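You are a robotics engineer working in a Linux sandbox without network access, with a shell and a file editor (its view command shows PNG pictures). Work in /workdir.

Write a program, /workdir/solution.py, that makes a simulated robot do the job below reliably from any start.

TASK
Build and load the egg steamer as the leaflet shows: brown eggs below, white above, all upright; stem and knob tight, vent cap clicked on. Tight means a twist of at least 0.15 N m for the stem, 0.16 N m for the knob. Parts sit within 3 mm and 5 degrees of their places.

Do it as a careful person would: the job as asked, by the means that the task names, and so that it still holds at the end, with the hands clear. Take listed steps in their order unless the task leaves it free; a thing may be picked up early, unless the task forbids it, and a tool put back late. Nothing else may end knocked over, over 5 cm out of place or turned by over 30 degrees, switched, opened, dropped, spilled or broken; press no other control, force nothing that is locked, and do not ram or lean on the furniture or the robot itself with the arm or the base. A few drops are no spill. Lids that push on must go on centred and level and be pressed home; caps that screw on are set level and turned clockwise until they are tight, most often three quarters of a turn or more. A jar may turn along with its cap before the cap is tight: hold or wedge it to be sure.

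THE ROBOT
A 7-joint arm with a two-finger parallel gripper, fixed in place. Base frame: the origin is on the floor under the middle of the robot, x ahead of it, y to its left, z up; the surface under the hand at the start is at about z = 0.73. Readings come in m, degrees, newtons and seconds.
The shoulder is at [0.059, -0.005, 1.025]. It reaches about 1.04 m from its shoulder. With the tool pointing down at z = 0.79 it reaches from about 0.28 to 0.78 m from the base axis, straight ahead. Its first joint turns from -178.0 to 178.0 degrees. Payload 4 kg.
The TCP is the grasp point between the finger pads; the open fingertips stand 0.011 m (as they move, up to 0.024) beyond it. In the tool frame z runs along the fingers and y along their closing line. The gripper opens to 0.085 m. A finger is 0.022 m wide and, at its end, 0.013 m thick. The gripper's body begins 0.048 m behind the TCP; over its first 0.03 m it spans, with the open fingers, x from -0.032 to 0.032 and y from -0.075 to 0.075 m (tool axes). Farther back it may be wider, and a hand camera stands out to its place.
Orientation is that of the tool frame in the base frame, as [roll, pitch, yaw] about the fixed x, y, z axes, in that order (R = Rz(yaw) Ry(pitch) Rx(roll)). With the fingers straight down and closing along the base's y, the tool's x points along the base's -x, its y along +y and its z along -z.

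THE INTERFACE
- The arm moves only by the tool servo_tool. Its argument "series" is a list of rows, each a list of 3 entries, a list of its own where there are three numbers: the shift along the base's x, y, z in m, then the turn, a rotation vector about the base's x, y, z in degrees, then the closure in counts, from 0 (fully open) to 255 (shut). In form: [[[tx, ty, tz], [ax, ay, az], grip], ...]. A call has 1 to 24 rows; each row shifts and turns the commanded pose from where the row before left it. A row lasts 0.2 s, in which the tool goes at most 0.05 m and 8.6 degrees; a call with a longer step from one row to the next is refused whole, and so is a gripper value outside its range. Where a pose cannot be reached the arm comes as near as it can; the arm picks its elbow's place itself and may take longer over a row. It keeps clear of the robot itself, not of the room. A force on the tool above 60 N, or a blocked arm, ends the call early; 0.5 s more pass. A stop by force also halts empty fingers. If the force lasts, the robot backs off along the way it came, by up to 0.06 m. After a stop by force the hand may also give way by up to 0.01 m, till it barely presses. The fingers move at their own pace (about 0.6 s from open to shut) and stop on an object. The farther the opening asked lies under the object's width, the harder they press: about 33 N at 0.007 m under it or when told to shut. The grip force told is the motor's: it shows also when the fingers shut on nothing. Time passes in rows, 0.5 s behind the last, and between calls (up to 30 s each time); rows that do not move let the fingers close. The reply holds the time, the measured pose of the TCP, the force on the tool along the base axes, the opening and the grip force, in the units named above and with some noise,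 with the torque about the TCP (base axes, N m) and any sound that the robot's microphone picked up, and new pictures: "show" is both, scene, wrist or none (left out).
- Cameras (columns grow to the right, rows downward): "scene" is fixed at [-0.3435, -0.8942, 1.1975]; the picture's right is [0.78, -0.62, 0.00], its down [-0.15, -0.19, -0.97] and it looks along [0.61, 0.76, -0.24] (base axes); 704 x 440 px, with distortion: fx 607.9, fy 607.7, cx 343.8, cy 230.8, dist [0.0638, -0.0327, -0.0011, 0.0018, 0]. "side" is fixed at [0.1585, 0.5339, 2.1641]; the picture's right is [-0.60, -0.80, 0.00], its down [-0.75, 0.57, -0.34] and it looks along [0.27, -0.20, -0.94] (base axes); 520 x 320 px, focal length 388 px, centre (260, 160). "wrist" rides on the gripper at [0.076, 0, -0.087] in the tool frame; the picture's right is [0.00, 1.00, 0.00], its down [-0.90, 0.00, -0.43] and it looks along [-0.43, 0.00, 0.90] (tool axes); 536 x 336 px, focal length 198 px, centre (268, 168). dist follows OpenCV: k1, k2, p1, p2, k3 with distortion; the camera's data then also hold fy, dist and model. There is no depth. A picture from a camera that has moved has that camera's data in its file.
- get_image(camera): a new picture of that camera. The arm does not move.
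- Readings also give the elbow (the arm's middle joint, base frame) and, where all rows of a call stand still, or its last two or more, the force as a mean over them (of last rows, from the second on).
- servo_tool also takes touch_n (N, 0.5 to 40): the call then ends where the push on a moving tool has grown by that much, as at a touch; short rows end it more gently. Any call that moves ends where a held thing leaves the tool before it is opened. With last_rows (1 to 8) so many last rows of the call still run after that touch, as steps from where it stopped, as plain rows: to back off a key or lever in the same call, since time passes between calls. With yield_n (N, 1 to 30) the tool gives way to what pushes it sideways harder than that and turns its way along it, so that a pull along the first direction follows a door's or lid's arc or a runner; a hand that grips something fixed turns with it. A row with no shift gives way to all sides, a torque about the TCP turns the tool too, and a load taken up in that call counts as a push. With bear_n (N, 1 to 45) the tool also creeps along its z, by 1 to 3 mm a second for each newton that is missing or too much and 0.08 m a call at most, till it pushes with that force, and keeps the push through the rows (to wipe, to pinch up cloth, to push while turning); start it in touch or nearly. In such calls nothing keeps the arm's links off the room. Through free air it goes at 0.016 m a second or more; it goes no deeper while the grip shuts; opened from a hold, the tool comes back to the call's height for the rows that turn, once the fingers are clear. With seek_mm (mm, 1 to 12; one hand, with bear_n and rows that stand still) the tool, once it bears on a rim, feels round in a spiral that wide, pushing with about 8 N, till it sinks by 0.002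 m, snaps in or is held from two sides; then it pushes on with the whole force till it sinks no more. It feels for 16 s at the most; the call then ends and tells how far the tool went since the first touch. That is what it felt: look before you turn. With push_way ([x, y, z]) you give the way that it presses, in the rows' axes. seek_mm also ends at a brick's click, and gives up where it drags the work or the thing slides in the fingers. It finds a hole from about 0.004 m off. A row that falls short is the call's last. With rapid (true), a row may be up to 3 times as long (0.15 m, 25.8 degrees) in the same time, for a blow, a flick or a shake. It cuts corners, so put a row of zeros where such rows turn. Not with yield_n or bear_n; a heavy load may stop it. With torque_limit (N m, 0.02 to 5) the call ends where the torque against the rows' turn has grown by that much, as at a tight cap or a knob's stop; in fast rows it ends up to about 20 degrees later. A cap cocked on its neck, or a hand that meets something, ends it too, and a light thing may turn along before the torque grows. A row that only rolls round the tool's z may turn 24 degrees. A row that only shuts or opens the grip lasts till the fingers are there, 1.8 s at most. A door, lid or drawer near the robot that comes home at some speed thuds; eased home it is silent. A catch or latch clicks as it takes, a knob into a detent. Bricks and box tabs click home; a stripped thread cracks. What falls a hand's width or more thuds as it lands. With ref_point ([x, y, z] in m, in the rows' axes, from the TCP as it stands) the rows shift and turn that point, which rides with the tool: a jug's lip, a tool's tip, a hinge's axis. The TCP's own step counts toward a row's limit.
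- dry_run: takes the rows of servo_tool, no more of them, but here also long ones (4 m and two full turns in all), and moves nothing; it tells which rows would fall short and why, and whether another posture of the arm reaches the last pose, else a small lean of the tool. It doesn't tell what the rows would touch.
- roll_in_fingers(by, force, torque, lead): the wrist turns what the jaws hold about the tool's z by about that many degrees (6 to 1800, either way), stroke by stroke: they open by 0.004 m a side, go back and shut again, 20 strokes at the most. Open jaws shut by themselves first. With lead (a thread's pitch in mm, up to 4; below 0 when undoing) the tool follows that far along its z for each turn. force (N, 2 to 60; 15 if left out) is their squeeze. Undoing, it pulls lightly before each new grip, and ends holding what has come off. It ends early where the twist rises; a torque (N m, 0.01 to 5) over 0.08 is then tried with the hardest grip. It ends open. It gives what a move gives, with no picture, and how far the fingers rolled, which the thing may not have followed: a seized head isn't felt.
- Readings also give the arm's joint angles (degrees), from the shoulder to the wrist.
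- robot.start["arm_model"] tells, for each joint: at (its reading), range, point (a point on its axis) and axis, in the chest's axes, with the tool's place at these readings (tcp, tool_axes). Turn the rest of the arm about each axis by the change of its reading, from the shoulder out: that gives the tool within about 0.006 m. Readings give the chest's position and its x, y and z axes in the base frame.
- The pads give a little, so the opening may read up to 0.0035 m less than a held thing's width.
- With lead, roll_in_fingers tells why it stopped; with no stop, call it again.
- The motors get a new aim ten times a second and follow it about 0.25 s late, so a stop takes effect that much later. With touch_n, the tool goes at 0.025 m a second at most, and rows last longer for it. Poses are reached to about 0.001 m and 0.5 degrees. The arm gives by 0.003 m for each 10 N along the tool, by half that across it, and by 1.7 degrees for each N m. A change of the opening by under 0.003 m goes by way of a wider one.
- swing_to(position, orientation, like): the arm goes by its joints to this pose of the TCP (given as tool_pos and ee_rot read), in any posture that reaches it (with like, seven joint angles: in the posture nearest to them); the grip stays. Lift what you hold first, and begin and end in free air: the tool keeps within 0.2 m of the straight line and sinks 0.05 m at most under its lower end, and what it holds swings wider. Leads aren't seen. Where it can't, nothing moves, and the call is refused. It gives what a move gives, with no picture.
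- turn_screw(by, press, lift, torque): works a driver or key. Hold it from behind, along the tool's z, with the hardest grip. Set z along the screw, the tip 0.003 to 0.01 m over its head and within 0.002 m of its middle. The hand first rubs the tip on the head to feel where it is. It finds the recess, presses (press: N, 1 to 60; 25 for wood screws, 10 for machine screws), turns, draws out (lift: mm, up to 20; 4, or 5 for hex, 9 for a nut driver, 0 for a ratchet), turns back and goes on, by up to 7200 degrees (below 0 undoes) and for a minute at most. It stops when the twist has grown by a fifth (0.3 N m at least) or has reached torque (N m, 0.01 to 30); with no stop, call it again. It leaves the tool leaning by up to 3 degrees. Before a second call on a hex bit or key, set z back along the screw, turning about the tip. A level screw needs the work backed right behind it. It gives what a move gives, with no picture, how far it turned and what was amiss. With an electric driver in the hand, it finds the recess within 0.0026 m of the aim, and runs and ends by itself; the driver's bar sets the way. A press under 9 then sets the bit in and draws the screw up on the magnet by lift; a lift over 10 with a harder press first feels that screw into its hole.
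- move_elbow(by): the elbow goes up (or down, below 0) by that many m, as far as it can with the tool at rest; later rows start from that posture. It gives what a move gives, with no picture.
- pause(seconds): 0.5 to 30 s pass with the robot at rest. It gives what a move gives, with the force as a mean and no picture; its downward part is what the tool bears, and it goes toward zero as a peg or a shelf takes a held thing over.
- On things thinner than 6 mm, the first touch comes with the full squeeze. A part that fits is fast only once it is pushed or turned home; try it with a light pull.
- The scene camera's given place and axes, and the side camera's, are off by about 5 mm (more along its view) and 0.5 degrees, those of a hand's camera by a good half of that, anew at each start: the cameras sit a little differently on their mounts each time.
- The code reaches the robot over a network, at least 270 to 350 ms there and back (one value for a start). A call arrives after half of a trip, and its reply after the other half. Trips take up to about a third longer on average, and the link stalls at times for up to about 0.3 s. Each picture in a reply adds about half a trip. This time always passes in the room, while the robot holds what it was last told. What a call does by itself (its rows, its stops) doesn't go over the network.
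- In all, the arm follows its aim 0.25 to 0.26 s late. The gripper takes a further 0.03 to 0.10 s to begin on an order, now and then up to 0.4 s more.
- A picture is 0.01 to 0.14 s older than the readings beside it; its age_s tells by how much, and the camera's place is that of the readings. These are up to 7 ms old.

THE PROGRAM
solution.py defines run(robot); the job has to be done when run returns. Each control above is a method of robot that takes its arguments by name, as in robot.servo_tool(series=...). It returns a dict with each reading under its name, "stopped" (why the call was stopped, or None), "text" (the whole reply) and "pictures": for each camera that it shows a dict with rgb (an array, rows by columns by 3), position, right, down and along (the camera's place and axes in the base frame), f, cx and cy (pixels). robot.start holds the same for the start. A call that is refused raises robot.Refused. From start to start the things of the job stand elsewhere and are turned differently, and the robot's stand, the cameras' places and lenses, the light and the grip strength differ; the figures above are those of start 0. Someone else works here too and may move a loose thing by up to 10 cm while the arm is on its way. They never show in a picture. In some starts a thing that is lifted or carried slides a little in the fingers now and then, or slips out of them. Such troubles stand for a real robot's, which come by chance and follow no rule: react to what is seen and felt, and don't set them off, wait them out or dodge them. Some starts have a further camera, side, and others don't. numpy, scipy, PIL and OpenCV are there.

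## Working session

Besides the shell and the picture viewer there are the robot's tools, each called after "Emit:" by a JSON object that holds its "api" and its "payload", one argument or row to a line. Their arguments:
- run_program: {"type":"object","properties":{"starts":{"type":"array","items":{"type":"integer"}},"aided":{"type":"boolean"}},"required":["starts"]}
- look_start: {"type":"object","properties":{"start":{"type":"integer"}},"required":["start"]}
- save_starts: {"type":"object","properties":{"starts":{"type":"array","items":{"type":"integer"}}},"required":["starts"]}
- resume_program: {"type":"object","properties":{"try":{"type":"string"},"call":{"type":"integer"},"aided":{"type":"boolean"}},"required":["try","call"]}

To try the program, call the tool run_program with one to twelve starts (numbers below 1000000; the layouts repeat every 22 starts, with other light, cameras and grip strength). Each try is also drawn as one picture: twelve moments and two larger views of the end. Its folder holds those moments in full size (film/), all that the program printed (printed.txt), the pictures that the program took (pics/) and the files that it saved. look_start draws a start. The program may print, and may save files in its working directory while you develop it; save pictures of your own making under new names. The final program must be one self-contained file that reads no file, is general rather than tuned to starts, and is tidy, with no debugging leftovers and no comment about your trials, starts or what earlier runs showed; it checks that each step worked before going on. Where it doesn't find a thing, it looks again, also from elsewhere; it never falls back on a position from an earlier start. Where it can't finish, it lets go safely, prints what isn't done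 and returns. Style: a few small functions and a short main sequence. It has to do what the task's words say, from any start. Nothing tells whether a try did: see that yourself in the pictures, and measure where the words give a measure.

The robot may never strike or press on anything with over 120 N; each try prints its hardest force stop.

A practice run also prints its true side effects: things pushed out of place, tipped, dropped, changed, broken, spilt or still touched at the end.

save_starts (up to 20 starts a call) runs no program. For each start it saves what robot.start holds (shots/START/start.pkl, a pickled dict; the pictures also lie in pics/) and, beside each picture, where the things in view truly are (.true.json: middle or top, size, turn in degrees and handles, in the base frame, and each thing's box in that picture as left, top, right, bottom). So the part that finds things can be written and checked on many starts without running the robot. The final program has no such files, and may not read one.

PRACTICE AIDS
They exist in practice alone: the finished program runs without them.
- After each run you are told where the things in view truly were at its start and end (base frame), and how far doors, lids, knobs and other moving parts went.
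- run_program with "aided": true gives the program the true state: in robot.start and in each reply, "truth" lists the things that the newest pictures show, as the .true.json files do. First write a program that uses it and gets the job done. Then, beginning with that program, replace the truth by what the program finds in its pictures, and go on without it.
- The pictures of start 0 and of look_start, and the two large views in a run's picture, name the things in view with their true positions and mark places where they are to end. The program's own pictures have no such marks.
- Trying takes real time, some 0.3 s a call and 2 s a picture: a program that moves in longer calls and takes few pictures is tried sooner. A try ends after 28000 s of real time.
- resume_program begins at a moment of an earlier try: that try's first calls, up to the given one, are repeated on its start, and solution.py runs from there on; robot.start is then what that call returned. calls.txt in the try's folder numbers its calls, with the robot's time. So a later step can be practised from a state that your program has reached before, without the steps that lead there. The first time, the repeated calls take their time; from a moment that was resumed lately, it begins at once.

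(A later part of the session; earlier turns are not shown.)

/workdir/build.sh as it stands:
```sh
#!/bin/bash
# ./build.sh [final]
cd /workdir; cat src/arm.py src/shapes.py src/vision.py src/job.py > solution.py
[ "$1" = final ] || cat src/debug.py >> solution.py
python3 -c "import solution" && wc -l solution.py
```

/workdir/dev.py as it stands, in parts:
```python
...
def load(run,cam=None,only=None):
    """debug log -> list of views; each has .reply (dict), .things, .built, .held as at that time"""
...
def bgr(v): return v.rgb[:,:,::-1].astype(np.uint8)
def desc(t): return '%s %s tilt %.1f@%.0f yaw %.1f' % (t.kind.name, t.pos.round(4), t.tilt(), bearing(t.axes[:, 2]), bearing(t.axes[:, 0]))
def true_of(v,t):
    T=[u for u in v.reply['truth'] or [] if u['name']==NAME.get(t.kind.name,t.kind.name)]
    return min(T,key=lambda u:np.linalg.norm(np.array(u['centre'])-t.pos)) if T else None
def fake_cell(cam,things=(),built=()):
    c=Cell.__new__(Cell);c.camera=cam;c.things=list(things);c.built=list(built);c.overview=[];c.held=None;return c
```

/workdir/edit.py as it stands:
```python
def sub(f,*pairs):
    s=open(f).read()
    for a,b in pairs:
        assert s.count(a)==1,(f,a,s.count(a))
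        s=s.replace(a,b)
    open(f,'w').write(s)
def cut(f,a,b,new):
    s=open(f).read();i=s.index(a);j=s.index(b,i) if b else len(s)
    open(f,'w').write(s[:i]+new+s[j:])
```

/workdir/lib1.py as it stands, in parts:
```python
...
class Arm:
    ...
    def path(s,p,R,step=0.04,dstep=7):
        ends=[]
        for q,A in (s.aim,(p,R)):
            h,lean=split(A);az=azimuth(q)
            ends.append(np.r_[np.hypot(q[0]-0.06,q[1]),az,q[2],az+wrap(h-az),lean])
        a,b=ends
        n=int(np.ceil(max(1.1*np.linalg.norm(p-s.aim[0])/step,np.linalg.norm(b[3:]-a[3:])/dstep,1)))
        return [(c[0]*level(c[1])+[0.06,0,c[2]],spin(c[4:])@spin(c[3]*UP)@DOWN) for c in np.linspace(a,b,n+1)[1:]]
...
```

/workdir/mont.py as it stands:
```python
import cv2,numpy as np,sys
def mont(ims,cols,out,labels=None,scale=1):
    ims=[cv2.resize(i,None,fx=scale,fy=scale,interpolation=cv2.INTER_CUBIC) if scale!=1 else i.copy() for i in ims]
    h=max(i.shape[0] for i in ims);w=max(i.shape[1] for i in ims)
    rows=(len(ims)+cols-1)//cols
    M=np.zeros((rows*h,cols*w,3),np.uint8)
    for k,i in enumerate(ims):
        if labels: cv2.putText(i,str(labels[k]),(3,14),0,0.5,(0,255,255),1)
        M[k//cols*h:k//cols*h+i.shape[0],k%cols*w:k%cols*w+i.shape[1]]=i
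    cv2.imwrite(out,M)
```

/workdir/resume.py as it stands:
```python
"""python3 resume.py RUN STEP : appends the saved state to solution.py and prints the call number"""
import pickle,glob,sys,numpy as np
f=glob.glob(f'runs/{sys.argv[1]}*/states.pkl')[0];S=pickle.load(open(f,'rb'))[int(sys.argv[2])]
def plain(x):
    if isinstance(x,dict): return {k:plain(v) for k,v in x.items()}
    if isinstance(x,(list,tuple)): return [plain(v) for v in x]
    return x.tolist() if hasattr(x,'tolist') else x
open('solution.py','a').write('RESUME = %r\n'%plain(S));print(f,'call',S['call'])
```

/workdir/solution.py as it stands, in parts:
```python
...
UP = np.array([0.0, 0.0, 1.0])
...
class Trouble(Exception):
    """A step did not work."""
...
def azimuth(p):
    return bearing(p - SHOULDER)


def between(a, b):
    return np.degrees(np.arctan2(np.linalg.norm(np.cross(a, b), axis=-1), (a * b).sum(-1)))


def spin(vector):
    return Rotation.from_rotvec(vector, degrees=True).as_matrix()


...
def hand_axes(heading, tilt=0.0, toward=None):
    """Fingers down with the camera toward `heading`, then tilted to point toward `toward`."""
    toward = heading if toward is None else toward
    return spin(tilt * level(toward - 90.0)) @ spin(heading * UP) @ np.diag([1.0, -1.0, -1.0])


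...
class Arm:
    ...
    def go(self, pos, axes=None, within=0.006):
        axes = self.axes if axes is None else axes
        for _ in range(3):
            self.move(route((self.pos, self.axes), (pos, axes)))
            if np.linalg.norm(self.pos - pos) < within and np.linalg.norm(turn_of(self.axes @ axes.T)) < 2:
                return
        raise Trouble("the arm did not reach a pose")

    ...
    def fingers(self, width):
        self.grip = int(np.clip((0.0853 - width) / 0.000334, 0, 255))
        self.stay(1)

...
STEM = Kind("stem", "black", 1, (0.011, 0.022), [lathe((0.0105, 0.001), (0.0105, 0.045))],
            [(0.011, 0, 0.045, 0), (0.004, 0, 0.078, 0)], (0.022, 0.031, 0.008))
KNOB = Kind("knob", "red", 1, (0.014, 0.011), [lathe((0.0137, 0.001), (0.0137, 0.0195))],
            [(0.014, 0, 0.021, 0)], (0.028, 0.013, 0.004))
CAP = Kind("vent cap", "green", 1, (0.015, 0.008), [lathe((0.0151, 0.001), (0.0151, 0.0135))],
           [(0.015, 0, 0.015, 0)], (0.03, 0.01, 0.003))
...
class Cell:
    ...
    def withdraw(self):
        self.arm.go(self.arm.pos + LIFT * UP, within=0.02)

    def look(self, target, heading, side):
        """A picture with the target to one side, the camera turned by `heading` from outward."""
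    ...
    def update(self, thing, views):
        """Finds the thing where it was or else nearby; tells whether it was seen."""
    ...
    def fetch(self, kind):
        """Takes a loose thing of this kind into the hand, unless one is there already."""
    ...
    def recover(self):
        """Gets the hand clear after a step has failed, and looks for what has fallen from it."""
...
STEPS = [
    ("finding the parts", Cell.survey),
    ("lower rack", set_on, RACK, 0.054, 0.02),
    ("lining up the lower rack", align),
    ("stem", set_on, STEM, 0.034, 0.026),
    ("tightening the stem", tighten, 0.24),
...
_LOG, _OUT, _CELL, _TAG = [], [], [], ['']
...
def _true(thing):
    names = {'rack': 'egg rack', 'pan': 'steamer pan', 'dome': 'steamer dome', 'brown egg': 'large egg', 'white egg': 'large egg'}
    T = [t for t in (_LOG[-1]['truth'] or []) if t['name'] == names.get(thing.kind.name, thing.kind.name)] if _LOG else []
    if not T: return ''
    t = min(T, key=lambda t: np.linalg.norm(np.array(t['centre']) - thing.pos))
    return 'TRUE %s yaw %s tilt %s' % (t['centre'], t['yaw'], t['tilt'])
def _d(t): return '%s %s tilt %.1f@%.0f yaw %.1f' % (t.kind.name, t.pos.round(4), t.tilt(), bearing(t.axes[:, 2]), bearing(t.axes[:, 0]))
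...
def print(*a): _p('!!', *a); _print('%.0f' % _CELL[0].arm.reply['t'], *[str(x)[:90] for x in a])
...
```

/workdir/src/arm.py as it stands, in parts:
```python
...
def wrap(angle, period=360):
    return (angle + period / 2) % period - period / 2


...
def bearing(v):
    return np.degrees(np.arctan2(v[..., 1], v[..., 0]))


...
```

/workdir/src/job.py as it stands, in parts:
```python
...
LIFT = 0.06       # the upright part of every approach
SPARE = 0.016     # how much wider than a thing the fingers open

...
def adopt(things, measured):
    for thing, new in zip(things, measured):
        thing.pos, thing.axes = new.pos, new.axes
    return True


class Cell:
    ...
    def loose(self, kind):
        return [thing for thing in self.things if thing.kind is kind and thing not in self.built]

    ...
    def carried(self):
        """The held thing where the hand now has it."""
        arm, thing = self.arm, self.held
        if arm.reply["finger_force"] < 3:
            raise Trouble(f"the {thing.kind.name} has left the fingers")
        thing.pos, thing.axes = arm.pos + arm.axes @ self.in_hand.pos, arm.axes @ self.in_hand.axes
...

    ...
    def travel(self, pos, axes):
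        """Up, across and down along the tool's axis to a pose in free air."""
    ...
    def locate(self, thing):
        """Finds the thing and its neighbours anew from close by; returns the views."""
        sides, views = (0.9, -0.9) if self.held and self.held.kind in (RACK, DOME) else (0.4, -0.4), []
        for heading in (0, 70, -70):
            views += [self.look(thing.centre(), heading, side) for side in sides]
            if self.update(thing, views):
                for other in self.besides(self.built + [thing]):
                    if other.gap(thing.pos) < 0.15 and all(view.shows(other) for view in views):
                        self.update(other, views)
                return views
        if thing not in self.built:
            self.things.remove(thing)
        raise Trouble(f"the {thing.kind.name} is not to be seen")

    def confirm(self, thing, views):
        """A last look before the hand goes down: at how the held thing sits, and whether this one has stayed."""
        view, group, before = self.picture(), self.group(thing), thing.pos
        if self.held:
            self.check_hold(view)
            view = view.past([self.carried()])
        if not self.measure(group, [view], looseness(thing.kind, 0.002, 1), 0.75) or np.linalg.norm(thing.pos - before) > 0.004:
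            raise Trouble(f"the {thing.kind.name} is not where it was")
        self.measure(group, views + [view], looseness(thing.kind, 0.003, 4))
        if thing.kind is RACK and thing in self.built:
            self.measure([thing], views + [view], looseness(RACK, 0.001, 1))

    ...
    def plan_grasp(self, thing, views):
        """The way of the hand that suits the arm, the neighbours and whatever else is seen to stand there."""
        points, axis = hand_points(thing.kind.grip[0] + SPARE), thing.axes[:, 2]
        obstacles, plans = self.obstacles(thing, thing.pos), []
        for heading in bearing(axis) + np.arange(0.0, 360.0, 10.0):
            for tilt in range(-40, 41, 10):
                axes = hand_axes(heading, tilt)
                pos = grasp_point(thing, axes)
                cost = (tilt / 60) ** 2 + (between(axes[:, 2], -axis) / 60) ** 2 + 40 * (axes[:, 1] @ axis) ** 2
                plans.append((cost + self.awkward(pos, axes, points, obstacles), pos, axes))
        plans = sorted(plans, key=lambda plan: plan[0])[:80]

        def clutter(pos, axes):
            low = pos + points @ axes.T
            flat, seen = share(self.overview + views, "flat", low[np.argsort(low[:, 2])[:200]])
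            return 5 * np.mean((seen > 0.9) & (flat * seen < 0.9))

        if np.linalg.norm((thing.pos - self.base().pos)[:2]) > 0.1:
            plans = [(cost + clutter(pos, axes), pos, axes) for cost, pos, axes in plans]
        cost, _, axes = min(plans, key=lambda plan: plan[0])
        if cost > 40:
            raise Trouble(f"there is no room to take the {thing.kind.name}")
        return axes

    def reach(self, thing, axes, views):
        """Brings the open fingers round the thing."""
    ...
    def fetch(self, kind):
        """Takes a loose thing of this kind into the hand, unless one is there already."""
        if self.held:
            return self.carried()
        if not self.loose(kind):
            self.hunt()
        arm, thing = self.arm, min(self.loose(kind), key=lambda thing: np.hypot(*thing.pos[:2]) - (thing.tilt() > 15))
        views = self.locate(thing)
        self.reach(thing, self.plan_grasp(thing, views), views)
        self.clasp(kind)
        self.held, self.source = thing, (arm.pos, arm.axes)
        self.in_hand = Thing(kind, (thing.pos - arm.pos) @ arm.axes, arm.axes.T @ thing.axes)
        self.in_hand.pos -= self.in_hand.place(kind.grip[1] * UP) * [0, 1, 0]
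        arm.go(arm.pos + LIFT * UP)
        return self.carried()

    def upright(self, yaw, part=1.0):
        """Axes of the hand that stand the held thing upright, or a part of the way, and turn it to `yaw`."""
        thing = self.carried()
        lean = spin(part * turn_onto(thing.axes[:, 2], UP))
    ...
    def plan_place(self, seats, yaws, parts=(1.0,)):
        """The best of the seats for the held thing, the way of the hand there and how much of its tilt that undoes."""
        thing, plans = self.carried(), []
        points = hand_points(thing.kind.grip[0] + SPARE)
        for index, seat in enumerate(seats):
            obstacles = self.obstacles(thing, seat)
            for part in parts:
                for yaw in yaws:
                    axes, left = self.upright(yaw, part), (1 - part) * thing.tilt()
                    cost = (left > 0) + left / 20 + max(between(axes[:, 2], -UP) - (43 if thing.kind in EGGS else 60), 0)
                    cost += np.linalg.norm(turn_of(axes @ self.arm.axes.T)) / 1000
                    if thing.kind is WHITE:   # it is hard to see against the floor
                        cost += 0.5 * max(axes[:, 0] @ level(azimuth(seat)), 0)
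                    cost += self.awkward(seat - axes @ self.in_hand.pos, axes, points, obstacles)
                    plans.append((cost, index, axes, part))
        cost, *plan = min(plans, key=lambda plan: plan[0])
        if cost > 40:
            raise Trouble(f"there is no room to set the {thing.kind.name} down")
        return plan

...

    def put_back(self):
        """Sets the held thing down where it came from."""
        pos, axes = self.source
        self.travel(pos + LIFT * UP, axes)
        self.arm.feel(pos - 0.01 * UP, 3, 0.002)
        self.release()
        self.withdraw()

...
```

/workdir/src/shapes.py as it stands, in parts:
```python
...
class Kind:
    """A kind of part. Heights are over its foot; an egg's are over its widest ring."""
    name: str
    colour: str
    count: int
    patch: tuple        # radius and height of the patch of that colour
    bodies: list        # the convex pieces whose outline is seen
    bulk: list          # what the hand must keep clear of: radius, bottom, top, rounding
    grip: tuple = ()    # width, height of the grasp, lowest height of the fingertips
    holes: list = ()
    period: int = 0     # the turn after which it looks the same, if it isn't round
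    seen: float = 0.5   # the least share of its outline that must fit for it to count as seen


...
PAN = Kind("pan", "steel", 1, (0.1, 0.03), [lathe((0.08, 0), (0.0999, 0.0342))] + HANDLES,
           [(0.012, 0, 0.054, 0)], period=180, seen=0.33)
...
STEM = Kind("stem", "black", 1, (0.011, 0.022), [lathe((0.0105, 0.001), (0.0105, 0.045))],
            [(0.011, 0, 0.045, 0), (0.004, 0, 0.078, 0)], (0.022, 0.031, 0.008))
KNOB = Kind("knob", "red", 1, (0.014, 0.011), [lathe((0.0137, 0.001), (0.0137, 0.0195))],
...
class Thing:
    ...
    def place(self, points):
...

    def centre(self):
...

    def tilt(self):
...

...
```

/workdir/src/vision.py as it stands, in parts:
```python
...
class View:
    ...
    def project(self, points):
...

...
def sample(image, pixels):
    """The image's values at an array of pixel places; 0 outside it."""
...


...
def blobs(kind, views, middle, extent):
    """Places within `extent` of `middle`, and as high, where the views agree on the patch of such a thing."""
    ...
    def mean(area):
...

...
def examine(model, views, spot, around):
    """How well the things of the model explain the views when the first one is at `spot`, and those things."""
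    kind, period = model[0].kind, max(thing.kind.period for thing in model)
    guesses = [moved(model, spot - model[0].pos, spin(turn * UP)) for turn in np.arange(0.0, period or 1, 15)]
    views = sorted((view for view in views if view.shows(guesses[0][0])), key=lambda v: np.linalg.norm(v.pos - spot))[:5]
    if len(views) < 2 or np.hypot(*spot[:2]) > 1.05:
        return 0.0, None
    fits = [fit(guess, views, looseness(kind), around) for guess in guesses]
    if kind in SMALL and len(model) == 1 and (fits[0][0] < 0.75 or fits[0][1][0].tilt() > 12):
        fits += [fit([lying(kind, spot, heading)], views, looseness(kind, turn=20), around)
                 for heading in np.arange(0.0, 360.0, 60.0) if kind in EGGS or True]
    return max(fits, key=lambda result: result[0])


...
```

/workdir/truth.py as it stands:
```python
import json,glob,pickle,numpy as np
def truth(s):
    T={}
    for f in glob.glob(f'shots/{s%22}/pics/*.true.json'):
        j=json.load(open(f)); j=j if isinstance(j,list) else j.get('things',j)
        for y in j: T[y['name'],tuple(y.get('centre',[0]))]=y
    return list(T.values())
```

```bash
cd /workdir && ./build.sh && python3 resume.py 022_start46 1 && cat >> solution.py <<'EOF'
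def _tip(cell, kind, tilt, height):
    arm = cell.arm
    thing = cell.fetch(kind); spot = thing.pos.copy(); spot[2] = cell.camera.table
    axes = spin(tilt * arm.axes[:, 1]) @ arm.axes
    arm.go(arm.pos, axes)
    arm.go(spot + height * UP - axes @ cell.in_hand.pos, axes)
    arm.fingers(0.085); cell.held = None
    cell.withdraw()
    _TAG[0] = 'lying ' + kind.name
    V = [cell.look(spot, h, s) for h in (0, 70, -70) for s in (0.4, -0.4)]
    print(kind.name, cell.update(thing, V[:2]), _d(thing), _true(thing))
STEPS[:] = [None, ('x', _tip, STEM, 0, 0.05), ('x', _tip, KNOB, -55, 0.03), ('x', _tip, CAP, 0, 0.06)]
EOF
```

```text
1110 solution.py
runs/022_start46/states.pkl call 46
```

Emit:
{"api": "resume_program", "payload": {
  "try": "022_start46",
  "call": 46,
  "aided": true
}}

```text
start 46: the program ran to its end; ended at 238 s after 78 calls; force stops 0; side effects: none; picture: runs/024_start46/film.png
truly, at the start (base frame, m): steamer pan middle [0.538, 0.08, 0.757], turned -90.0 degrees; egg rack middle [0.8, 0.421, 0.741], turned -9.0 degrees; egg rack middle [0.713, 0.215, 0.741], turned -90.0 degrees; large egg middle [0.392, 0.437, 0.758], turned 167.0 degrees; large egg middle [0.481, 0.382, 0.765], turned -85.0 degrees; large egg middle [0.411, 0.247, 0.758], turned -96.0 degrees; large egg middle [0.493, 0.257, 0.765], turned -85.0 degrees; large egg middle [0.541, 0.527, 0.758], turned -120.0 degrees; large egg middle [0.545, 0.388, 0.765], turned -85.0 degrees; large egg middle [0.551, 0.325, 0.765], turned -85.0 degrees; large egg middle [0.557, 0.263, 0.765], turned -85.0 degrees; steamer dome middle [0.621, -0.185, 0.81], turned -123.0 degrees; stem middle [0.441, -0.23, 0.769], turned 34.0 degrees; knob middle [0.404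, 0.004, 0.74], turned -89.0 degrees; vent cap middle [0.44, -0.124, 0.737], turned 11.0 degrees
truly, at the end (base frame, m): steamer pan middle [0.538, 0.08, 0.757], turned -90.0 degrees; egg rack middle [0.8, 0.421, 0.741], turned -9.0 degrees; egg rack middle [0.713, 0.215, 0.741], turned -90.0 degrees; large egg middle [0.392, 0.437, 0.758], turned 167.0 degrees; large egg middle [0.481, 0.382, 0.765], turned -85.0 degrees; large egg middle [0.411, 0.247, 0.758], turned -96.0 degrees; large egg middle [0.493, 0.257, 0.765], turned -85.0 degrees; large egg middle [0.541, 0.527, 0.758], turned -120.0 degrees; large egg middle [0.545, 0.388, 0.765], turned -85.0 degrees; large egg middle [0.551, 0.325, 0.765], turned -85.0 degrees; large egg middle [0.557, 0.263, 0.765], turned -85.0 degrees; steamer dome middle [0.621, -0.185, 0.81], turned -123.0 degrees; stem middle [0.442, -0.231, 0.769], turned 29.0 degrees; knob middle [0.403, 0.004, 0.74], turned -89.0 degrees; vent cap middle [0.44, -0.124, 0.737], turned 11.0 degrees; egg holder middle [0.516, 0.354, 0.74], turned -85.0 degrees
167 stem True stem [ 0.4428 -0.2318  0.7307] tilt 0.0@0 yaw -0.5 TRUE [0.442, -0.231, 0.769] yaw 29.0 tilt 0
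204 Setback: the arm did not reach a pose
208 Setback: the arm did not reach a pose
211 Setback: the arm did not reach a pose
214 Setback: the arm did not reach a pose
217 Setback: the arm did not reach a pose
217 Not done: x, x
wall 185
```

```bash
cd /workdir && cut -c1-250 runs/024_start46/trace.txt | grep -A22 'locate knob' | tail -16
```

```text
 183.0    pic 10 locate
 183.0   fit update 2v 1t q 0.86 knob [0.4044 0.0034 0.7302] tilt 0.0@0 yaw 1.6 TRUE [0.404, 0.004, 0.74] yaw -89.0 tilt 0
 183.0   grasp heading -1 tilt 20
 183.0 > reach knob
 183.0      #45 st 1  [0.3585, -0.1118, 0.9413] F [0.3, -0.2, 0.3] Mz -0.01 w 0.044 0.0 q [-12, 9, 10, 118, -2, 53, 24] ['mean force: [0.17, -0.14, 0.15]']
 186.3      #46 st 8  [0.4542, 0.004, 0.9406] F [-0.1, 0.4, 0.8] Mz -0.04 w 0.044 0.1 q [4, 32, 5, 86, -2, 82, 2] 
 188.8      #47 st 5  [0.4123, 0.0036, 0.8198] F [0.0, -0.3, 0.1] Mz 0.02 w 0.044 0.1 q [3, 38, 4, 103, -3, 59, 2] 
 190.6    pic 11 reach
 190.6   fit confirm 1v 1t q 0.83 knob [0.4049 0.0038 0.7313] tilt 0.0@0 yaw 1.6 TRUE [0.404, 0.004, 0.74] yaw -89.0 tilt 0
 190.6   fit confirm 3v 1t q 0.80 knob [0.4045 0.0037 0.7307] tilt 0.0@0 yaw 1.4 TRUE [0.404, 0.004, 0.74] yaw -89.0 tilt 0
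 190.6      #49 st 14 {'touch_n': 5} [0.4087, 0.0023, 0.7661] F [-0.6, -0.4, 0.0] Mz 0.05 w 0.044 0.0 q [3, 44, 4, 105, -3, 51, 3] 
 194.9      #50 st 1  [0.4113, 0.0048, 0.7608] F [-0.4, -0.3, 0.0] Mz -0.02 w 0.044 0.0 q [3, 45, 4, 104, -4, 51, 3] 
 196.0      #51 st 1  [0.4111, 0.0035, 0.761] F [0.9, -0.7, -0.7] Mz 0.0 w 0.044 0.1 q [3, 45, 4, 104, -3, 51, 3] 
 197.0      #52 st 1  [0.4105, 0.0038, 0.7608] F [-0.1, 0.0, 0.2] Mz 0.02 w 0.0282 22.7 q [3, 45, 4, 105, -4, 51, 3] ['mean force: [-0.05, 0.1, -0.17]']
 198.3      #53 st 2  [0.4121, 0.0039, 0.8215] F [-0.2, 0.1, -0.9] Mz 0.0 w 0.0282 23.3 q [3, 38, 4, 103, -3, 59, 2] 
 199.5      #54 st 11  [0.411, 0.0036, 0.8209] F [-0.5, -0.1, -0.2] Mz -0.01 w 0.0282 22.3 q [1, 74, 3, 58, -2, 117, 2] ['out of reach, approached as far as the arm can: row 10 (row 10: joint 6 at its end (1 is at the shoulder); short by 0.001 m and 
```

```bash
cd /workdir && ./build.sh && python3 resume.py 022_start46 1 && cat >> solution.py <<'EOF'
def _tip(cell, kind, tilt, height):
    arm = cell.arm
    thing = cell.fetch(kind); spot = thing.pos.copy(); spot[2] = cell.camera.table
    arm.go(arm.pos + 0.03 * UP, hand_axes(azimuth(spot) + 90, 15, azimuth(spot)))
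    axes = spin(tilt * arm.axes[:, 1]) @ arm.axes
    arm.go(arm.pos, axes)
    arm.go(spot + height * UP - axes @ cell.in_hand.pos, axes)
    arm.fingers(0.085); cell.held = None
    cell.withdraw()
    _TAG[0] = 'lying ' + kind.name
    V = [cell.look(spot, h, s) for h in (0, 70, -70) for s in (0.4, -0.4)]
    print(kind.name, cell.update(thing, V[:2]), _d(thing), _true(thing))
STEPS[:] = [None, ('x', _tip, STEM, 45, 0.03), ('x', _tip, KNOB, 60, 0.03), ('x', _tip, CAP, 40, 0.06)]
EOF
```

```text
1110 solution.py
runs/022_start46/states.pkl call 46
```

Emit:
{"api": "resume_program", "payload": {
  "try": "022_start46",
  "call": 46,
  "aided": true
}}

```text
start 46: the program ran to its end; ended at 371 s after 131 calls; force stops 0; side effects: none; picture: runs/025_start46/film.png
truly, at the start (base frame, m): steamer pan middle [0.538, 0.08, 0.757], turned -90.0 degrees; egg rack middle [0.8, 0.421, 0.741], turned -9.0 degrees; egg rack middle [0.713, 0.215, 0.741], turned -90.0 degrees; large egg middle [0.392, 0.437, 0.758], turned 167.0 degrees; large egg middle [0.481, 0.382, 0.765], turned -85.0 degrees; large egg middle [0.411, 0.247, 0.758], turned -96.0 degrees; large egg middle [0.493, 0.257, 0.765], turned -85.0 degrees; large egg middle [0.541, 0.527, 0.758], turned -120.0 degrees; large egg middle [0.545, 0.388, 0.765], turned -85.0 degrees; large egg middle [0.551, 0.325, 0.765], turned -85.0 degrees; large egg middle [0.557, 0.263, 0.765], turned -85.0 degrees; steamer dome middle [0.621, -0.185, 0.81], turned -123.0 degrees; stem middle [0.441, -0.23, 0.769], turned 34.0 degrees; knob middle [0.404, 0.004, 0.74], turned -89.0 degrees; vent cap middle [0.44, -0.124, 0.737], turned 11.0 degrees
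truly, at the end (base frame, m): steamer pan middle [0.538, 0.08, 0.757], turned -90.0 degrees; egg rack middle [0.8, 0.421, 0.741], turned -9.0 degrees; egg rack middle [0.713, 0.215, 0.741], turned -90.0 degrees; large egg middle [0.392, 0.437, 0.758], turned 167.0 degrees; large egg middle [0.481, 0.382, 0.765], turned -85.0 degrees; large egg middle [0.411, 0.247, 0.758], turned -96.0 degrees; large egg middle [0.493, 0.257, 0.765], turned -85.0 degrees; large egg middle [0.541, 0.527, 0.758], turned -120.0 degrees; large egg middle [0.545, 0.388, 0.765], turned -85.0 degrees; large egg middle [0.551, 0.325, 0.765], turned -85.0 degrees; large egg middle [0.557, 0.263, 0.765], turned -85.0 degrees; steamer dome middle [0.621, -0.185, 0.81], turned -123.0 degrees; stem middle [0.463, -0.312, 0.741], turned 131.0 degrees; knob middle [0.411, -0.013, 0.744], turned 4.0 degrees; vent cap middle [0.477, -0.047, 0.737], turned -142.0 degrees; red checked towel middle [0.511, -0.424, 0.75]
192 stem False stem [ 0.4411 -0.2299  0.7914] tilt 0.0@-41 yaw 1.7 TRUE [0.463, -0.312, 0.741] yaw 131.0 tilt 90
281 knob True knob [ 0.4113 -0.0022  0.7447] tilt 90.0@-87 yaw 2.8 TRUE [0.411, -0.013, 0.744] yaw 4.0 tilt 90
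366 vent cap True vent cap [ 0.478  -0.0475  0.7318] tilt 0.0@0 yaw 2.4 TRUE [0.477, -0.047, 0.737] yaw -142.0 tilt 180
wall 273
```

```bash
cd /workdir && cat > t23.py <<'EOF'
from dev import *
V=load('025');ims=[]
for k in (STEM,KNOB,CAP):
    for v in V:
        if v.tag=='lying '+k.name:
            T=[u for u in v.reply['truth'] if u['name']==k.name][0]
            t=Thing(k,np.array(T['centre'])-k.bodies[0].mean(0),np.eye(3))
            c=np.array(T['centre']);u=v.project(c);d=((c-v.pos)@v.axes)[2];r=0.055 if k is STEM else 0.03;h=r/d*v.focal;kk=100/h
            ims.append(cv2.warpAffine(bgr(v),np.array([[kk,0,100-u[0]*kk],[0,kk,100-u[1]*kk]]),(200,200),flags=cv2.INTER_CUBIC))
    print(T)
for k in (STEM,KNOB,CAP):
    for v in [v for v in V if v.tag in('locate','reach') and np.linalg.norm(v.pos[:2]-[t for t in v.things if t.kind is k][0].pos[:2])<.16][-2:]:
            c=[t for t in v.things if t.kind is k][0].centre();u=v.project(c);d=((c-v.pos)@v.axes)[2];r=0.055 if k is STEM else 0.03;h=r/d*v.focal;kk=100/h
            ims.append(cv2.warpAffine(bgr(v),np.array([[kk,0,100-u[0]*kk],[0,kk,100-u[1]*kk]]),(200,200),flags=cv2.INTER_CUBIC))
mont(ims,6,'v/a.png')
EOF
python3 t23.py
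```

```text
{'name': 'stem', 'centre': [0.463, -0.312, 0.741], 'size': [0.022, 0.022, 0.078], 'yaw': 131.0, 'tilt': 90, 'foot_top_z': [0.725, 0.756]}
{'name': 'knob', 'centre': [0.411, -0.013, 0.744], 'size': [0.028, 0.028, 0.021], 'yaw': 4.0, 'tilt': 90, 'foot_top_z': [0.728, 0.76]}
{'name': 'vent cap', 'centre': [0.477, -0.047, 0.737], 'size': [0.03, 0.03, 0.015], 'yaw': -142.0, 'tilt': 180, 'foot_top_z': [0.73, 0.745]}
```

View /workdir/v/a.png

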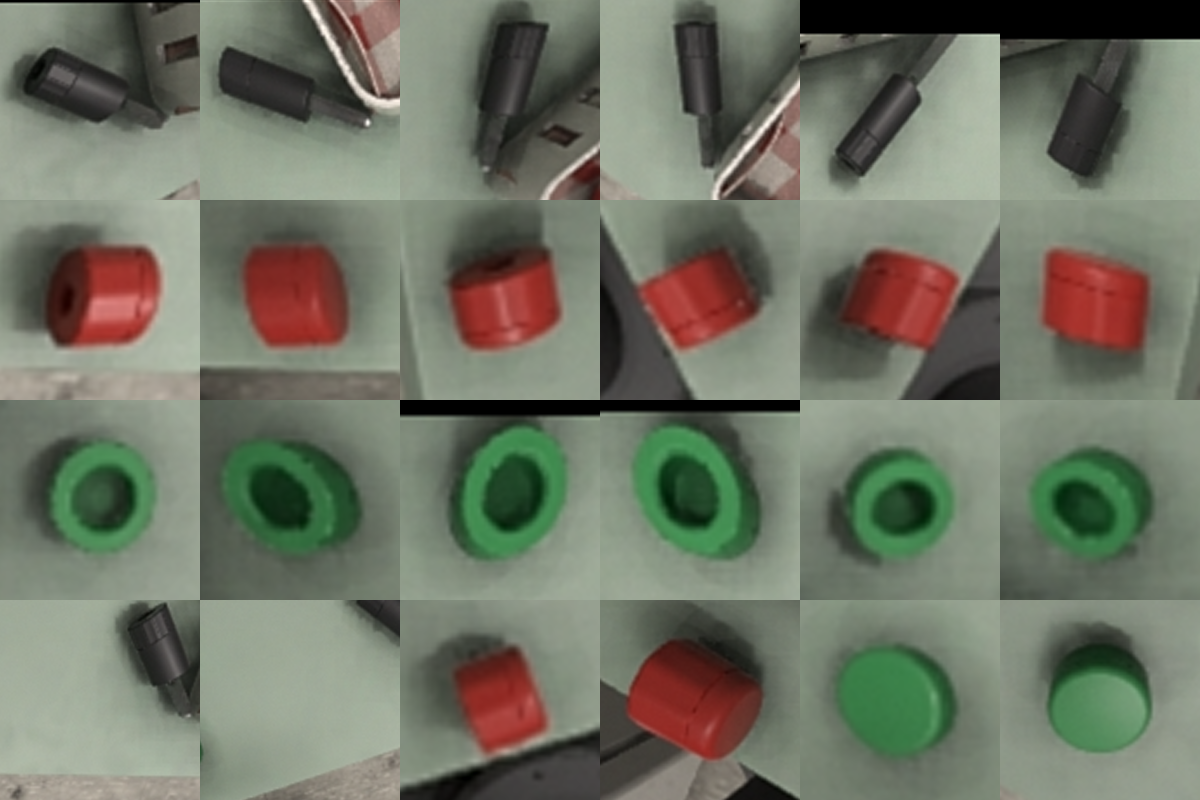

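```bash
cd /workdir && cat > /tmp/e2.py <<'EOF'
import sys; sys.path.insert(0,'/workdir')
from edit import *
J='src/job.py'
sub('src/shapes.py',('''    seen: float = 0.5 ''','''    mark: float = 0.002  # the height of a dark spot on its axis: a bore or a stud
    seen: float = 0.5 '''),('(0.022, 0.031, 0.008))','(0.022, 0.031, 0.008), mark=0.06)'))
sub('src/vision.py',(' if kind in EGGS or True]',']'))
sub(J,('''    def confirm(self''','''    def tell_ends(self, thing):
        """Looks at a lying part from both ends to learn which of them is its foot."""
        heading = wrap(bearing(thing.axes[:, 2]) + 90 - azimuth(thing.pos), 180)
        views = [self.look(thing.centre(), heading, side) for side in (0.8, -0.8)]
        other = Thing(thing.kind, 2 * thing.centre() - thing.pos, thing.axes * [1, -1, -1])
        light = [sum(sample(view.rgb, view.project(way.place(way.kind.mark * UP[None]))).sum() for view in views)
                 for way in (thing, other)]
        if light[1] < light[0]:
            adopt([thing], [other])
        return views

    def confirm(self'''),
('''        views = self.locate(thing)
        self.reach(thing, self.plan_grasp''','''        views = self.locate(thing)
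        if kind not in EGGS and thing.tilt() > 45:
            views += self.tell_ends(thing)
        self.reach(thing, self.plan_grasp'''))
EOF
python3 /tmp/e2.py && cat > t24.py <<'EOF'
from dev import *
V=load('025')
for k in (STEM,KNOB,CAP):
    W=[v for v in V if v.tag=='lying '+k.name]
    for n in (2,4,6):
        c=fake_cell(W[0].camera,[Thing(t.kind,t.pos,t.axes) for t in W[0].things]);c.built=c.loose(PAN)
        t=c.loose(k)[0];t0=time.time()
        print(n,c.update(t,W[:n]),desc(t),t.centre(),round(time.time()-t0,1))
    T=true_of(W[0],t);print(T)
    B=blobs(k,W[:2],np.r_[t.pos[:2],c.camera.table],.15);print(B)
    for b in B[:3]:
        q,x=examine([Thing(k,b,np.eye(3))],W[:2],b,[]);print(q,x and desc(x[0]))
EOF
python3 t24.py
```

```text
2 False stem [ 0.4411 -0.2299  0.7914] tilt 0.0@-41 yaw 1.7 [ 0.4411 -0.2299  0.8144] 2.7
4 True stem [ 0.4593 -0.3165  0.7417] tilt 90.0@41 yaw -49.4 [ 0.4767 -0.3015  0.7417] 4.4
6 True stem [ 0.4941 -0.2866  0.7422] tilt 90.0@-139 yaw -49.2 [ 0.4767 -0.3016  0.7422] 4.7
{'name': 'stem', 'centre': [0.463, -0.312, 0.741], 'size': [0.022, 0.022, 0.078], 'yaw': 131.0, 'tilt': 90, 'foot_top_z': [0.725, 0.756]}
[[ 0.4641 -0.3086  0.7311]
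 [ 0.4401 -0.4046  0.7311]
 [ 0.3681 -0.1406  0.7311]
 [ 0.4441 -0.3326  0.7311]
 [ 0.3441 -0.2726  0.7311]
 [ 0.3441 -0.2286  0.7311]]
0.45298985543746634 stem [ 0.4839 -0.2953  0.7419] tilt 90.0@-139 yaw -49.4
0.33493200141326096 stem [ 0.4429 -0.3777  0.7426] tilt 90.0@-90 yaw -0.1
0.13304707699685991 stem [ 0.3671 -0.1206  0.7421] tilt 90.0@-103 yaw -12.5
2 True knob [ 0.4113 -0.0022  0.7447] tilt 90.0@-87 yaw 2.8 [ 0.4119 -0.0125  0.7447] 0.9
4 True knob [ 0.4124 -0.0227  0.7448] tilt 90.0@94 yaw 3.7 [ 0.4118 -0.0125  0.7448] 1.2
6 True knob [ 0.411  -0.0025  0.7455] tilt 90.0@-87 yaw 2.7 [ 0.4115 -0.0128  0.7455] 1.4
{'name': 'knob', 'centre': [0.411, -0.013, 0.744], 'size': [0.028, 0.028, 0.021], 'yaw': 4.0, 'tilt': 90, 'foot_top_z': [0.728, 0.76]}
[[ 0.409  -0.0165  0.7311]
 [ 0.413  -0.0165  0.7311]]
0.8690822351515629 knob [ 0.4114 -0.0022  0.7447] tilt 90.0@-87 yaw 2.8
0.8687385079628666 knob [ 0.4123 -0.0227  0.7447] tilt 90.0@93 yaw 2.7
2 True vent cap [ 0.478  -0.0475  0.7318] tilt 0.0@0 yaw 2.4 [ 0.478  -0.0475  0.7391] 1.5
4 True vent cap [ 0.478  -0.0473  0.7317] tilt 0.0@0 yaw 0.1 [ 0.478  -0.0473  0.7389] 2.8
6 True vent cap [ 0.478  -0.0472  0.7317] tilt 0.0@0 yaw -0.6 [ 0.478  -0.0472  0.7389] 1.6
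{'name': 'vent cap', 'centre': [0.477, -0.047, 0.737], 'size': [0.03, 0.03, 0.015], 'yaw': -142.0, 'tilt': 180, 'foot_top_z': [0.73, 0.745]}
[[ 0.48   -0.0492  0.7311]
 [ 0.476  -0.0452  0.7311]
 [ 0.48   -0.0452  0.7311]
 [ 0.484  -0.0452  0.7311]]
0.7310368184736428 vent cap [ 0.478  -0.0475  0.7319] tilt 0.0@0 yaw 1.8
0.7375368511788568 vent cap [ 0.478  -0.0475  0.7318] tilt 0.0@0 yaw 1.4
0.7210900508159952 vent cap [ 0.4779 -0.0475  0.7318] tilt 0.0@0 yaw 0.1
```

```bash
cd /workdir && cat > src/faults.py <<'EOF'
def _tip(cell, kind, tilt, height):
    arm = cell.arm
    thing = cell.fetch(kind); spot = thing.pos.copy(); spot[2] = cell.camera.table
    arm.go(arm.pos + 0.03 * UP, hand_axes(azimuth(spot) + 90, 15, azimuth(spot)))
    axes = spin(tilt * arm.axes[:, 1]) @ arm.axes
    arm.go(arm.pos, axes)
    arm.go(spot + height * UP - axes @ cell.in_hand.pos, axes)
    arm.fingers(0.085)
    cell.recover()
EOF
./build.sh && python3 resume.py 022_start46 3 && cat src/faults.py >> solution.py && cat >> solution.py <<'EOF'
STEPS[:] = STEPS[:3] + [('x', _tip, STEM, 35, 0.02)] + STEPS[3:5] + STEPS[6:8] + [('x', _tip, KNOB, 60, 0.03)] + STEPS[8:9]
EOF
```

```text
1124 solution.py
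runs/022_start46/states.pkl call 111
```

Emit:
{"api": "resume_program", "payload": {
  "try": "022_start46",
  "call": 111,
  "aided": true
}}

```text
start 46: the program ran to its end; ended at 413 s after 96 calls; force stops 0; side effects: none; picture: runs/026_start46/film.png
truly, at the start (base frame, m): steamer pan middle [0.538, 0.08, 0.757], turned -90.0 degrees; egg rack middle [0.8, 0.421, 0.741], turned -9.0 degrees; egg rack middle [0.713, 0.215, 0.741], turned -90.0 degrees; large egg middle [0.392, 0.437, 0.758], turned 167.0 degrees; large egg middle [0.481, 0.382, 0.765], turned -85.0 degrees; large egg middle [0.411, 0.247, 0.758], turned -96.0 degrees; large egg middle [0.493, 0.257, 0.765], turned -85.0 degrees; large egg middle [0.541, 0.527, 0.758], turned -120.0 degrees; large egg middle [0.545, 0.388, 0.765], turned -85.0 degrees; large egg middle [0.551, 0.325, 0.765], turned -85.0 degrees; large egg middle [0.557, 0.263, 0.765], turned -85.0 degrees; steamer dome middle [0.621, -0.185, 0.81], turned -123.0 degrees; stem middle [0.441, -0.23, 0.769], turned 34.0 degrees; knob middle [0.404, 0.004, 0.74], turned -89.0 degrees; vent cap middle [0.44, -0.124, 0.737], turned 11.0 degrees
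truly, at the end (base frame, m): steamer pan middle [0.538, 0.08, 0.757], turned -90.0 degrees; egg rack middle [0.8, 0.421, 0.741], turned -9.0 degrees; egg rack middle [0.538, 0.081, 0.761], turned 1.0 degrees; large egg middle [0.392, 0.437, 0.758], turned 167.0 degrees; large egg middle [0.481, 0.382, 0.765], turned -85.0 degrees; large egg middle [0.411, 0.247, 0.758], turned -96.0 degrees; large egg middle [0.493, 0.257, 0.765], turned -85.0 degrees; large egg middle [0.541, 0.527, 0.758], turned -120.0 degrees; large egg middle [0.545, 0.388, 0.765], turned -85.0 degrees; large egg middle [0.551, 0.325, 0.765], turned -85.0 degrees; large egg middle [0.557, 0.263, 0.765], turned -85.0 degrees; steamer dome middle [0.621, -0.185, 0.81], turned -123.0 degrees; stem middle [0.429, -0.276, 0.741], turned -45.0 degrees; knob middle [0.404, 0.004, 0.74], turned -89.0 degrees; vent cap middle [0.44, -0.124, 0.737], turned 11.0 degrees; red checked towel middle [0.511, -0.424, 0.75]
341 Setback: there is no room to set the stem down
358 Setback: there is no room to set the stem down
367 Setback: there is no room to set the stem down
376 Setback: there is no room to set the stem down
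386 Setback: there is no room to set the stem down
386 Not done: stem, tightening the stem, upper rack, lining up the upper rack, x, knob
wall 186
```

```bash
cd /workdir && sed 's/ q \[[^]]*\]//' runs/026_start46/trace.txt | cut -c1-200 | grep -v '#' | head -60
```

```text
 226.4 > locate stem
 232.9    pic 0 locate
 237.1    pic 1 locate
 237.1   fit update 2v 1t q 0.83 stem [ 0.4417 -0.2302  0.7306] tilt 0.0@0 yaw 1.9 TRUE [0.441, -0.23, 0.769] yaw 34.0 tilt 0
 237.1   grasp heading -19 tilt 10
 237.1 > reach stem
 244.3    pic 2 reach
 244.3   fit confirm 1v 1t q 0.81 stem [ 0.4415 -0.2303  0.7308] tilt 0.0@0 yaw 1.9 TRUE [0.441, -0.23, 0.769] yaw 34.0 tilt 0
 244.3   fit confirm 3v 1t q 0.80 stem [ 0.4416 -0.2303  0.7308] tilt 0.0@0 yaw 2.0 TRUE [0.441, -0.23, 0.769] yaw 34.0 tilt 0
 266.7 > recover
 269.0 > locate stem
 278.6    pic 3 locate
 283.0    pic 4 locate
 283.0   fit update 2v 1t q 0.11 stem [ 0.4245 -0.2504  0.701 ] tilt 0.0@7 yaw 1.7 TRUE [0.421, -0.27, 0.741] yaw 136.0 tilt 90
 283.0   search stem ['stem [ 0.4559 -0.2347  0.7421] tilt 90.0@-134 yaw -44.3']
 283.0 === step 3 stem after call 30
 283.0 > locate rack
 292.6    pic 5 locate
 296.8    pic 6 locate
 296.8   fit update 2v 2t q 0.65 rack [0.5385 0.08   0.7507] tilt 0.0@0 yaw 91.5 TRUE [0.538, 0.081, 0.761] yaw 1.0 tilt 0
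 296.8 > locate stem
 301.7    pic 7 locate
 305.9    pic 8 locate
 305.9   fit update 2v 1t q 0.56 stem [ 0.4561 -0.2348  0.7418] tilt 90.0@-134 yaw -44.3 TRUE [0.421, -0.27, 0.741] yaw 136.0 tilt 90
 311.5    pic 9 set_on
 317.7    pic 10 set_on
 317.7   grasp heading -104 tilt 20
 317.7 > reach stem
 328.5    pic 11 reach
 328.5   fit confirm 1v 1t q 0.54 stem [ 0.4544 -0.2362  0.7418] tilt 90.0@-134 yaw -44.3 TRUE [0.421, -0.27, 0.741] yaw 136.0 tilt 90
 328.5   fit confirm 5v 1t q 0.87 stem [ 0.4492 -0.2418  0.7415] tilt 90.0@-134 yaw -44.4 TRUE [0.421, -0.27, 0.741] yaw 136.0 tilt 90
 340.9 !! Setback: there is no room to set the stem down
 340.9 > recover
 342.3 > locate rack
 353.5    pic 12 locate
 358.1    pic 13 locate
 358.1   fit update 2v 2t q 0.69 rack [0.5387 0.0802 0.7503] tilt 0.0@0 yaw 91.6 TRUE [0.538, 0.081, 0.761] yaw 1.0 tilt 0
 358.1 !! Setback: there is no room to set the stem down
 358.1 > recover
 358.1 > locate rack
 363.0    pic 14 locate
 367.4    pic 15 locate
 367.4   fit update 2v 2t q 0.68 rack [0.5386 0.0801 0.7505] tilt 0.0@0 yaw 91.5 TRUE [0.538, 0.081, 0.761] yaw 1.0 tilt 0
 367.4 !! Setback: there is no room to set the stem down
 367.4 > recover
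 367.4 > locate rack
 372.1    pic 16 locate
 376.5    pic 17 locate
 376.5   fit update 2v 2t q 0.68 rack [0.5387 0.08   0.7502] tilt 0.0@0 yaw 91.6 TRUE [0.538, 0.081, 0.761] yaw 1.0 tilt 0
 376.5 !! Setback: there is no room to set the stem down
 376.5 > recover
 376.5 > locate rack
 381.3    pic 18 locate
 385.7    pic 19 locate
 385.7   fit update 2v 2t q 0.68 rack [0.5386 0.0801 0.7506] tilt 0.0@0 yaw 91.5 TRUE [0.538, 0.081, 0.761] yaw 1.0 tilt 0
 385.7 !! Setback: there is no room to set the stem down
 385.7 !! Not done: stem, tightening the stem, upper rack, lining up the upper rack, x, knob
 385.7 > put_back
 405.9   held release stem [ 0.4499 -0.2414  0.7412] tilt 89.9@-135 yaw -44.4
 408.6 > recover
```

```bash
cd /workdir && cat > /tmp/e3.py <<'EOF'
import sys; sys.path.insert(0,'/workdir')
from edit import *
J='src/job.py'
sub(J,('''                cost = (tilt / 60) ** 2 + (between(axes[:, 2], -axis) / 60) ** 2 + 40 * (axes[:, 1] @ axis) ** 2
''','''                slant = between(axes[:, 2], -axis)
                cost = (tilt / 60) ** 2 + (slant / 60) ** 2 + 40 * (axes[:, 1] @ axis) ** 2
                cost += 10 * (slant > SLANT and thing.kind not in EGGS)
'''),
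('SPARE = 0.016 ','SLANT = 55        # degrees between the fingers and a part up to which it can be set on\nSPARE = 0.016 '),
('(43 if thing.kind in EGGS else 60)','(43 if thing.kind in EGGS else SLANT)'),
('''        other = Thing(thing.kind, 2 *''','''        self.update(thing, views)
        other = Thing(thing.kind, 2 *'''),
('''        arm.go(arm.pos + LIFT * UP)
        return self.carried()
''','''        arm.go(arm.pos + LIFT * UP)
        if kind not in EGGS and between(arm.axes[:, 2], -self.carried().axes[:, 2]) > SLANT:
            self.put_back(-90 * np.sign(wrap(bearing(arm.axes[:, 0]) - azimuth(arm.pos))))
            raise Trouble(f"the {kind.name} had to be turned for a better grip")
        return self.carried()
'''),
('''    def put_back(self):
        """Sets the held thing down where it came from."""
        pos, axes = self.source
        self.travel(pos + LIFT * UP, axes)
''','''    def put_back(self, turn=0.0):
        """Sets the held thing down where it came from."""
        pos, axes = self.source
        self.travel(pos + LIFT * UP, spin(turn * UP) @ axes)
'''))
EOF
python3 /tmp/e3.py && ./build.sh && python3 resume.py 022_start46 3 && cat src/faults.py >> solution.py && cat >> solution.py <<'EOF'
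STEPS[:] = STEPS[:3] + [('x', _tip, STEM, 35, 0.02)] + STEPS[3:5] + STEPS[6:8] + [('x', _tip, KNOB, 60, 0.03)] + STEPS[8:9]
EOF
```

```text
1131 solution.py
runs/022_start46/states.pkl call 111
```

Emit:
{"api": "resume_program", "payload": {
  "try": "022_start46",
  "call": 111,
  "aided": true
}}

```text
start 46: the program ran to its end; ended at 833 s after 272 calls; force stops 0; side effects: none; picture: runs/027_start46/film.png
truly, at the start (base frame, m): steamer pan middle [0.538, 0.08, 0.757], turned -90.0 degrees; egg rack middle [0.8, 0.421, 0.741], turned -9.0 degrees; egg rack middle [0.713, 0.215, 0.741], turned -90.0 degrees; large egg middle [0.392, 0.437, 0.758], turned 167.0 degrees; large egg middle [0.481, 0.382, 0.765], turned -85.0 degrees; large egg middle [0.411, 0.247, 0.758], turned -96.0 degrees; large egg middle [0.493, 0.257, 0.765], turned -85.0 degrees; large egg middle [0.541, 0.527, 0.758], turned -120.0 degrees; large egg middle [0.545, 0.388, 0.765], turned -85.0 degrees; large egg middle [0.551, 0.325, 0.765], turned -85.0 degrees; large egg middle [0.557, 0.263, 0.765], turned -85.0 degrees; steamer dome middle [0.621, -0.185, 0.81], turned -123.0 degrees; stem middle [0.441, -0.23, 0.769], turned 34.0 degrees; knob middle [0.404, 0.004, 0.74], turned -89.0 degrees; vent cap middle [0.44, -0.124, 0.737], turned 11.0 degrees
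truly, at the end (base frame, m): steamer pan middle [0.538, 0.081, 0.757], turned -90.0 degrees; egg rack middle [0.538, 0.081, 0.828], turned -89.0 degrees; egg rack middle [0.537, 0.081, 0.761], turned 1.0 degrees; large egg middle [0.392, 0.437, 0.758], turned 167.0 degrees; large egg middle [0.481, 0.382, 0.765], turned -85.0 degrees; large egg middle [0.411, 0.247, 0.758], turned -96.0 degrees; large egg middle [0.493, 0.257, 0.765], turned -85.0 degrees; large egg middle [0.541, 0.527, 0.758], turned -120.0 degrees; large egg middle [0.545, 0.388, 0.765], turned -85.0 degrees; large egg middle [0.551, 0.325, 0.765], turned -85.0 degrees; large egg middle [0.557, 0.263, 0.765], turned -85.0 degrees; steamer dome middle [0.621, -0.185, 0.81], turned -123.0 degrees; stem middle [0.538, 0.081, 0.811], turned 5.0 degrees; knob middle [0.538, 0.081, 0.857], turned 145.0 degrees; vent cap middle [0.44, -0.124, 0.737], turned 11.0 degrees; egg holder middle [0.516, 0.354, 0.74], turned -85.0 degrees
750 Setback: the knob had to be turned for a better grip
wall 794
```

```bash
cd /workdir && ./build.sh && rm -rf src_v4 && cp -r src src_v4
```

```text
1131 solution.py
```

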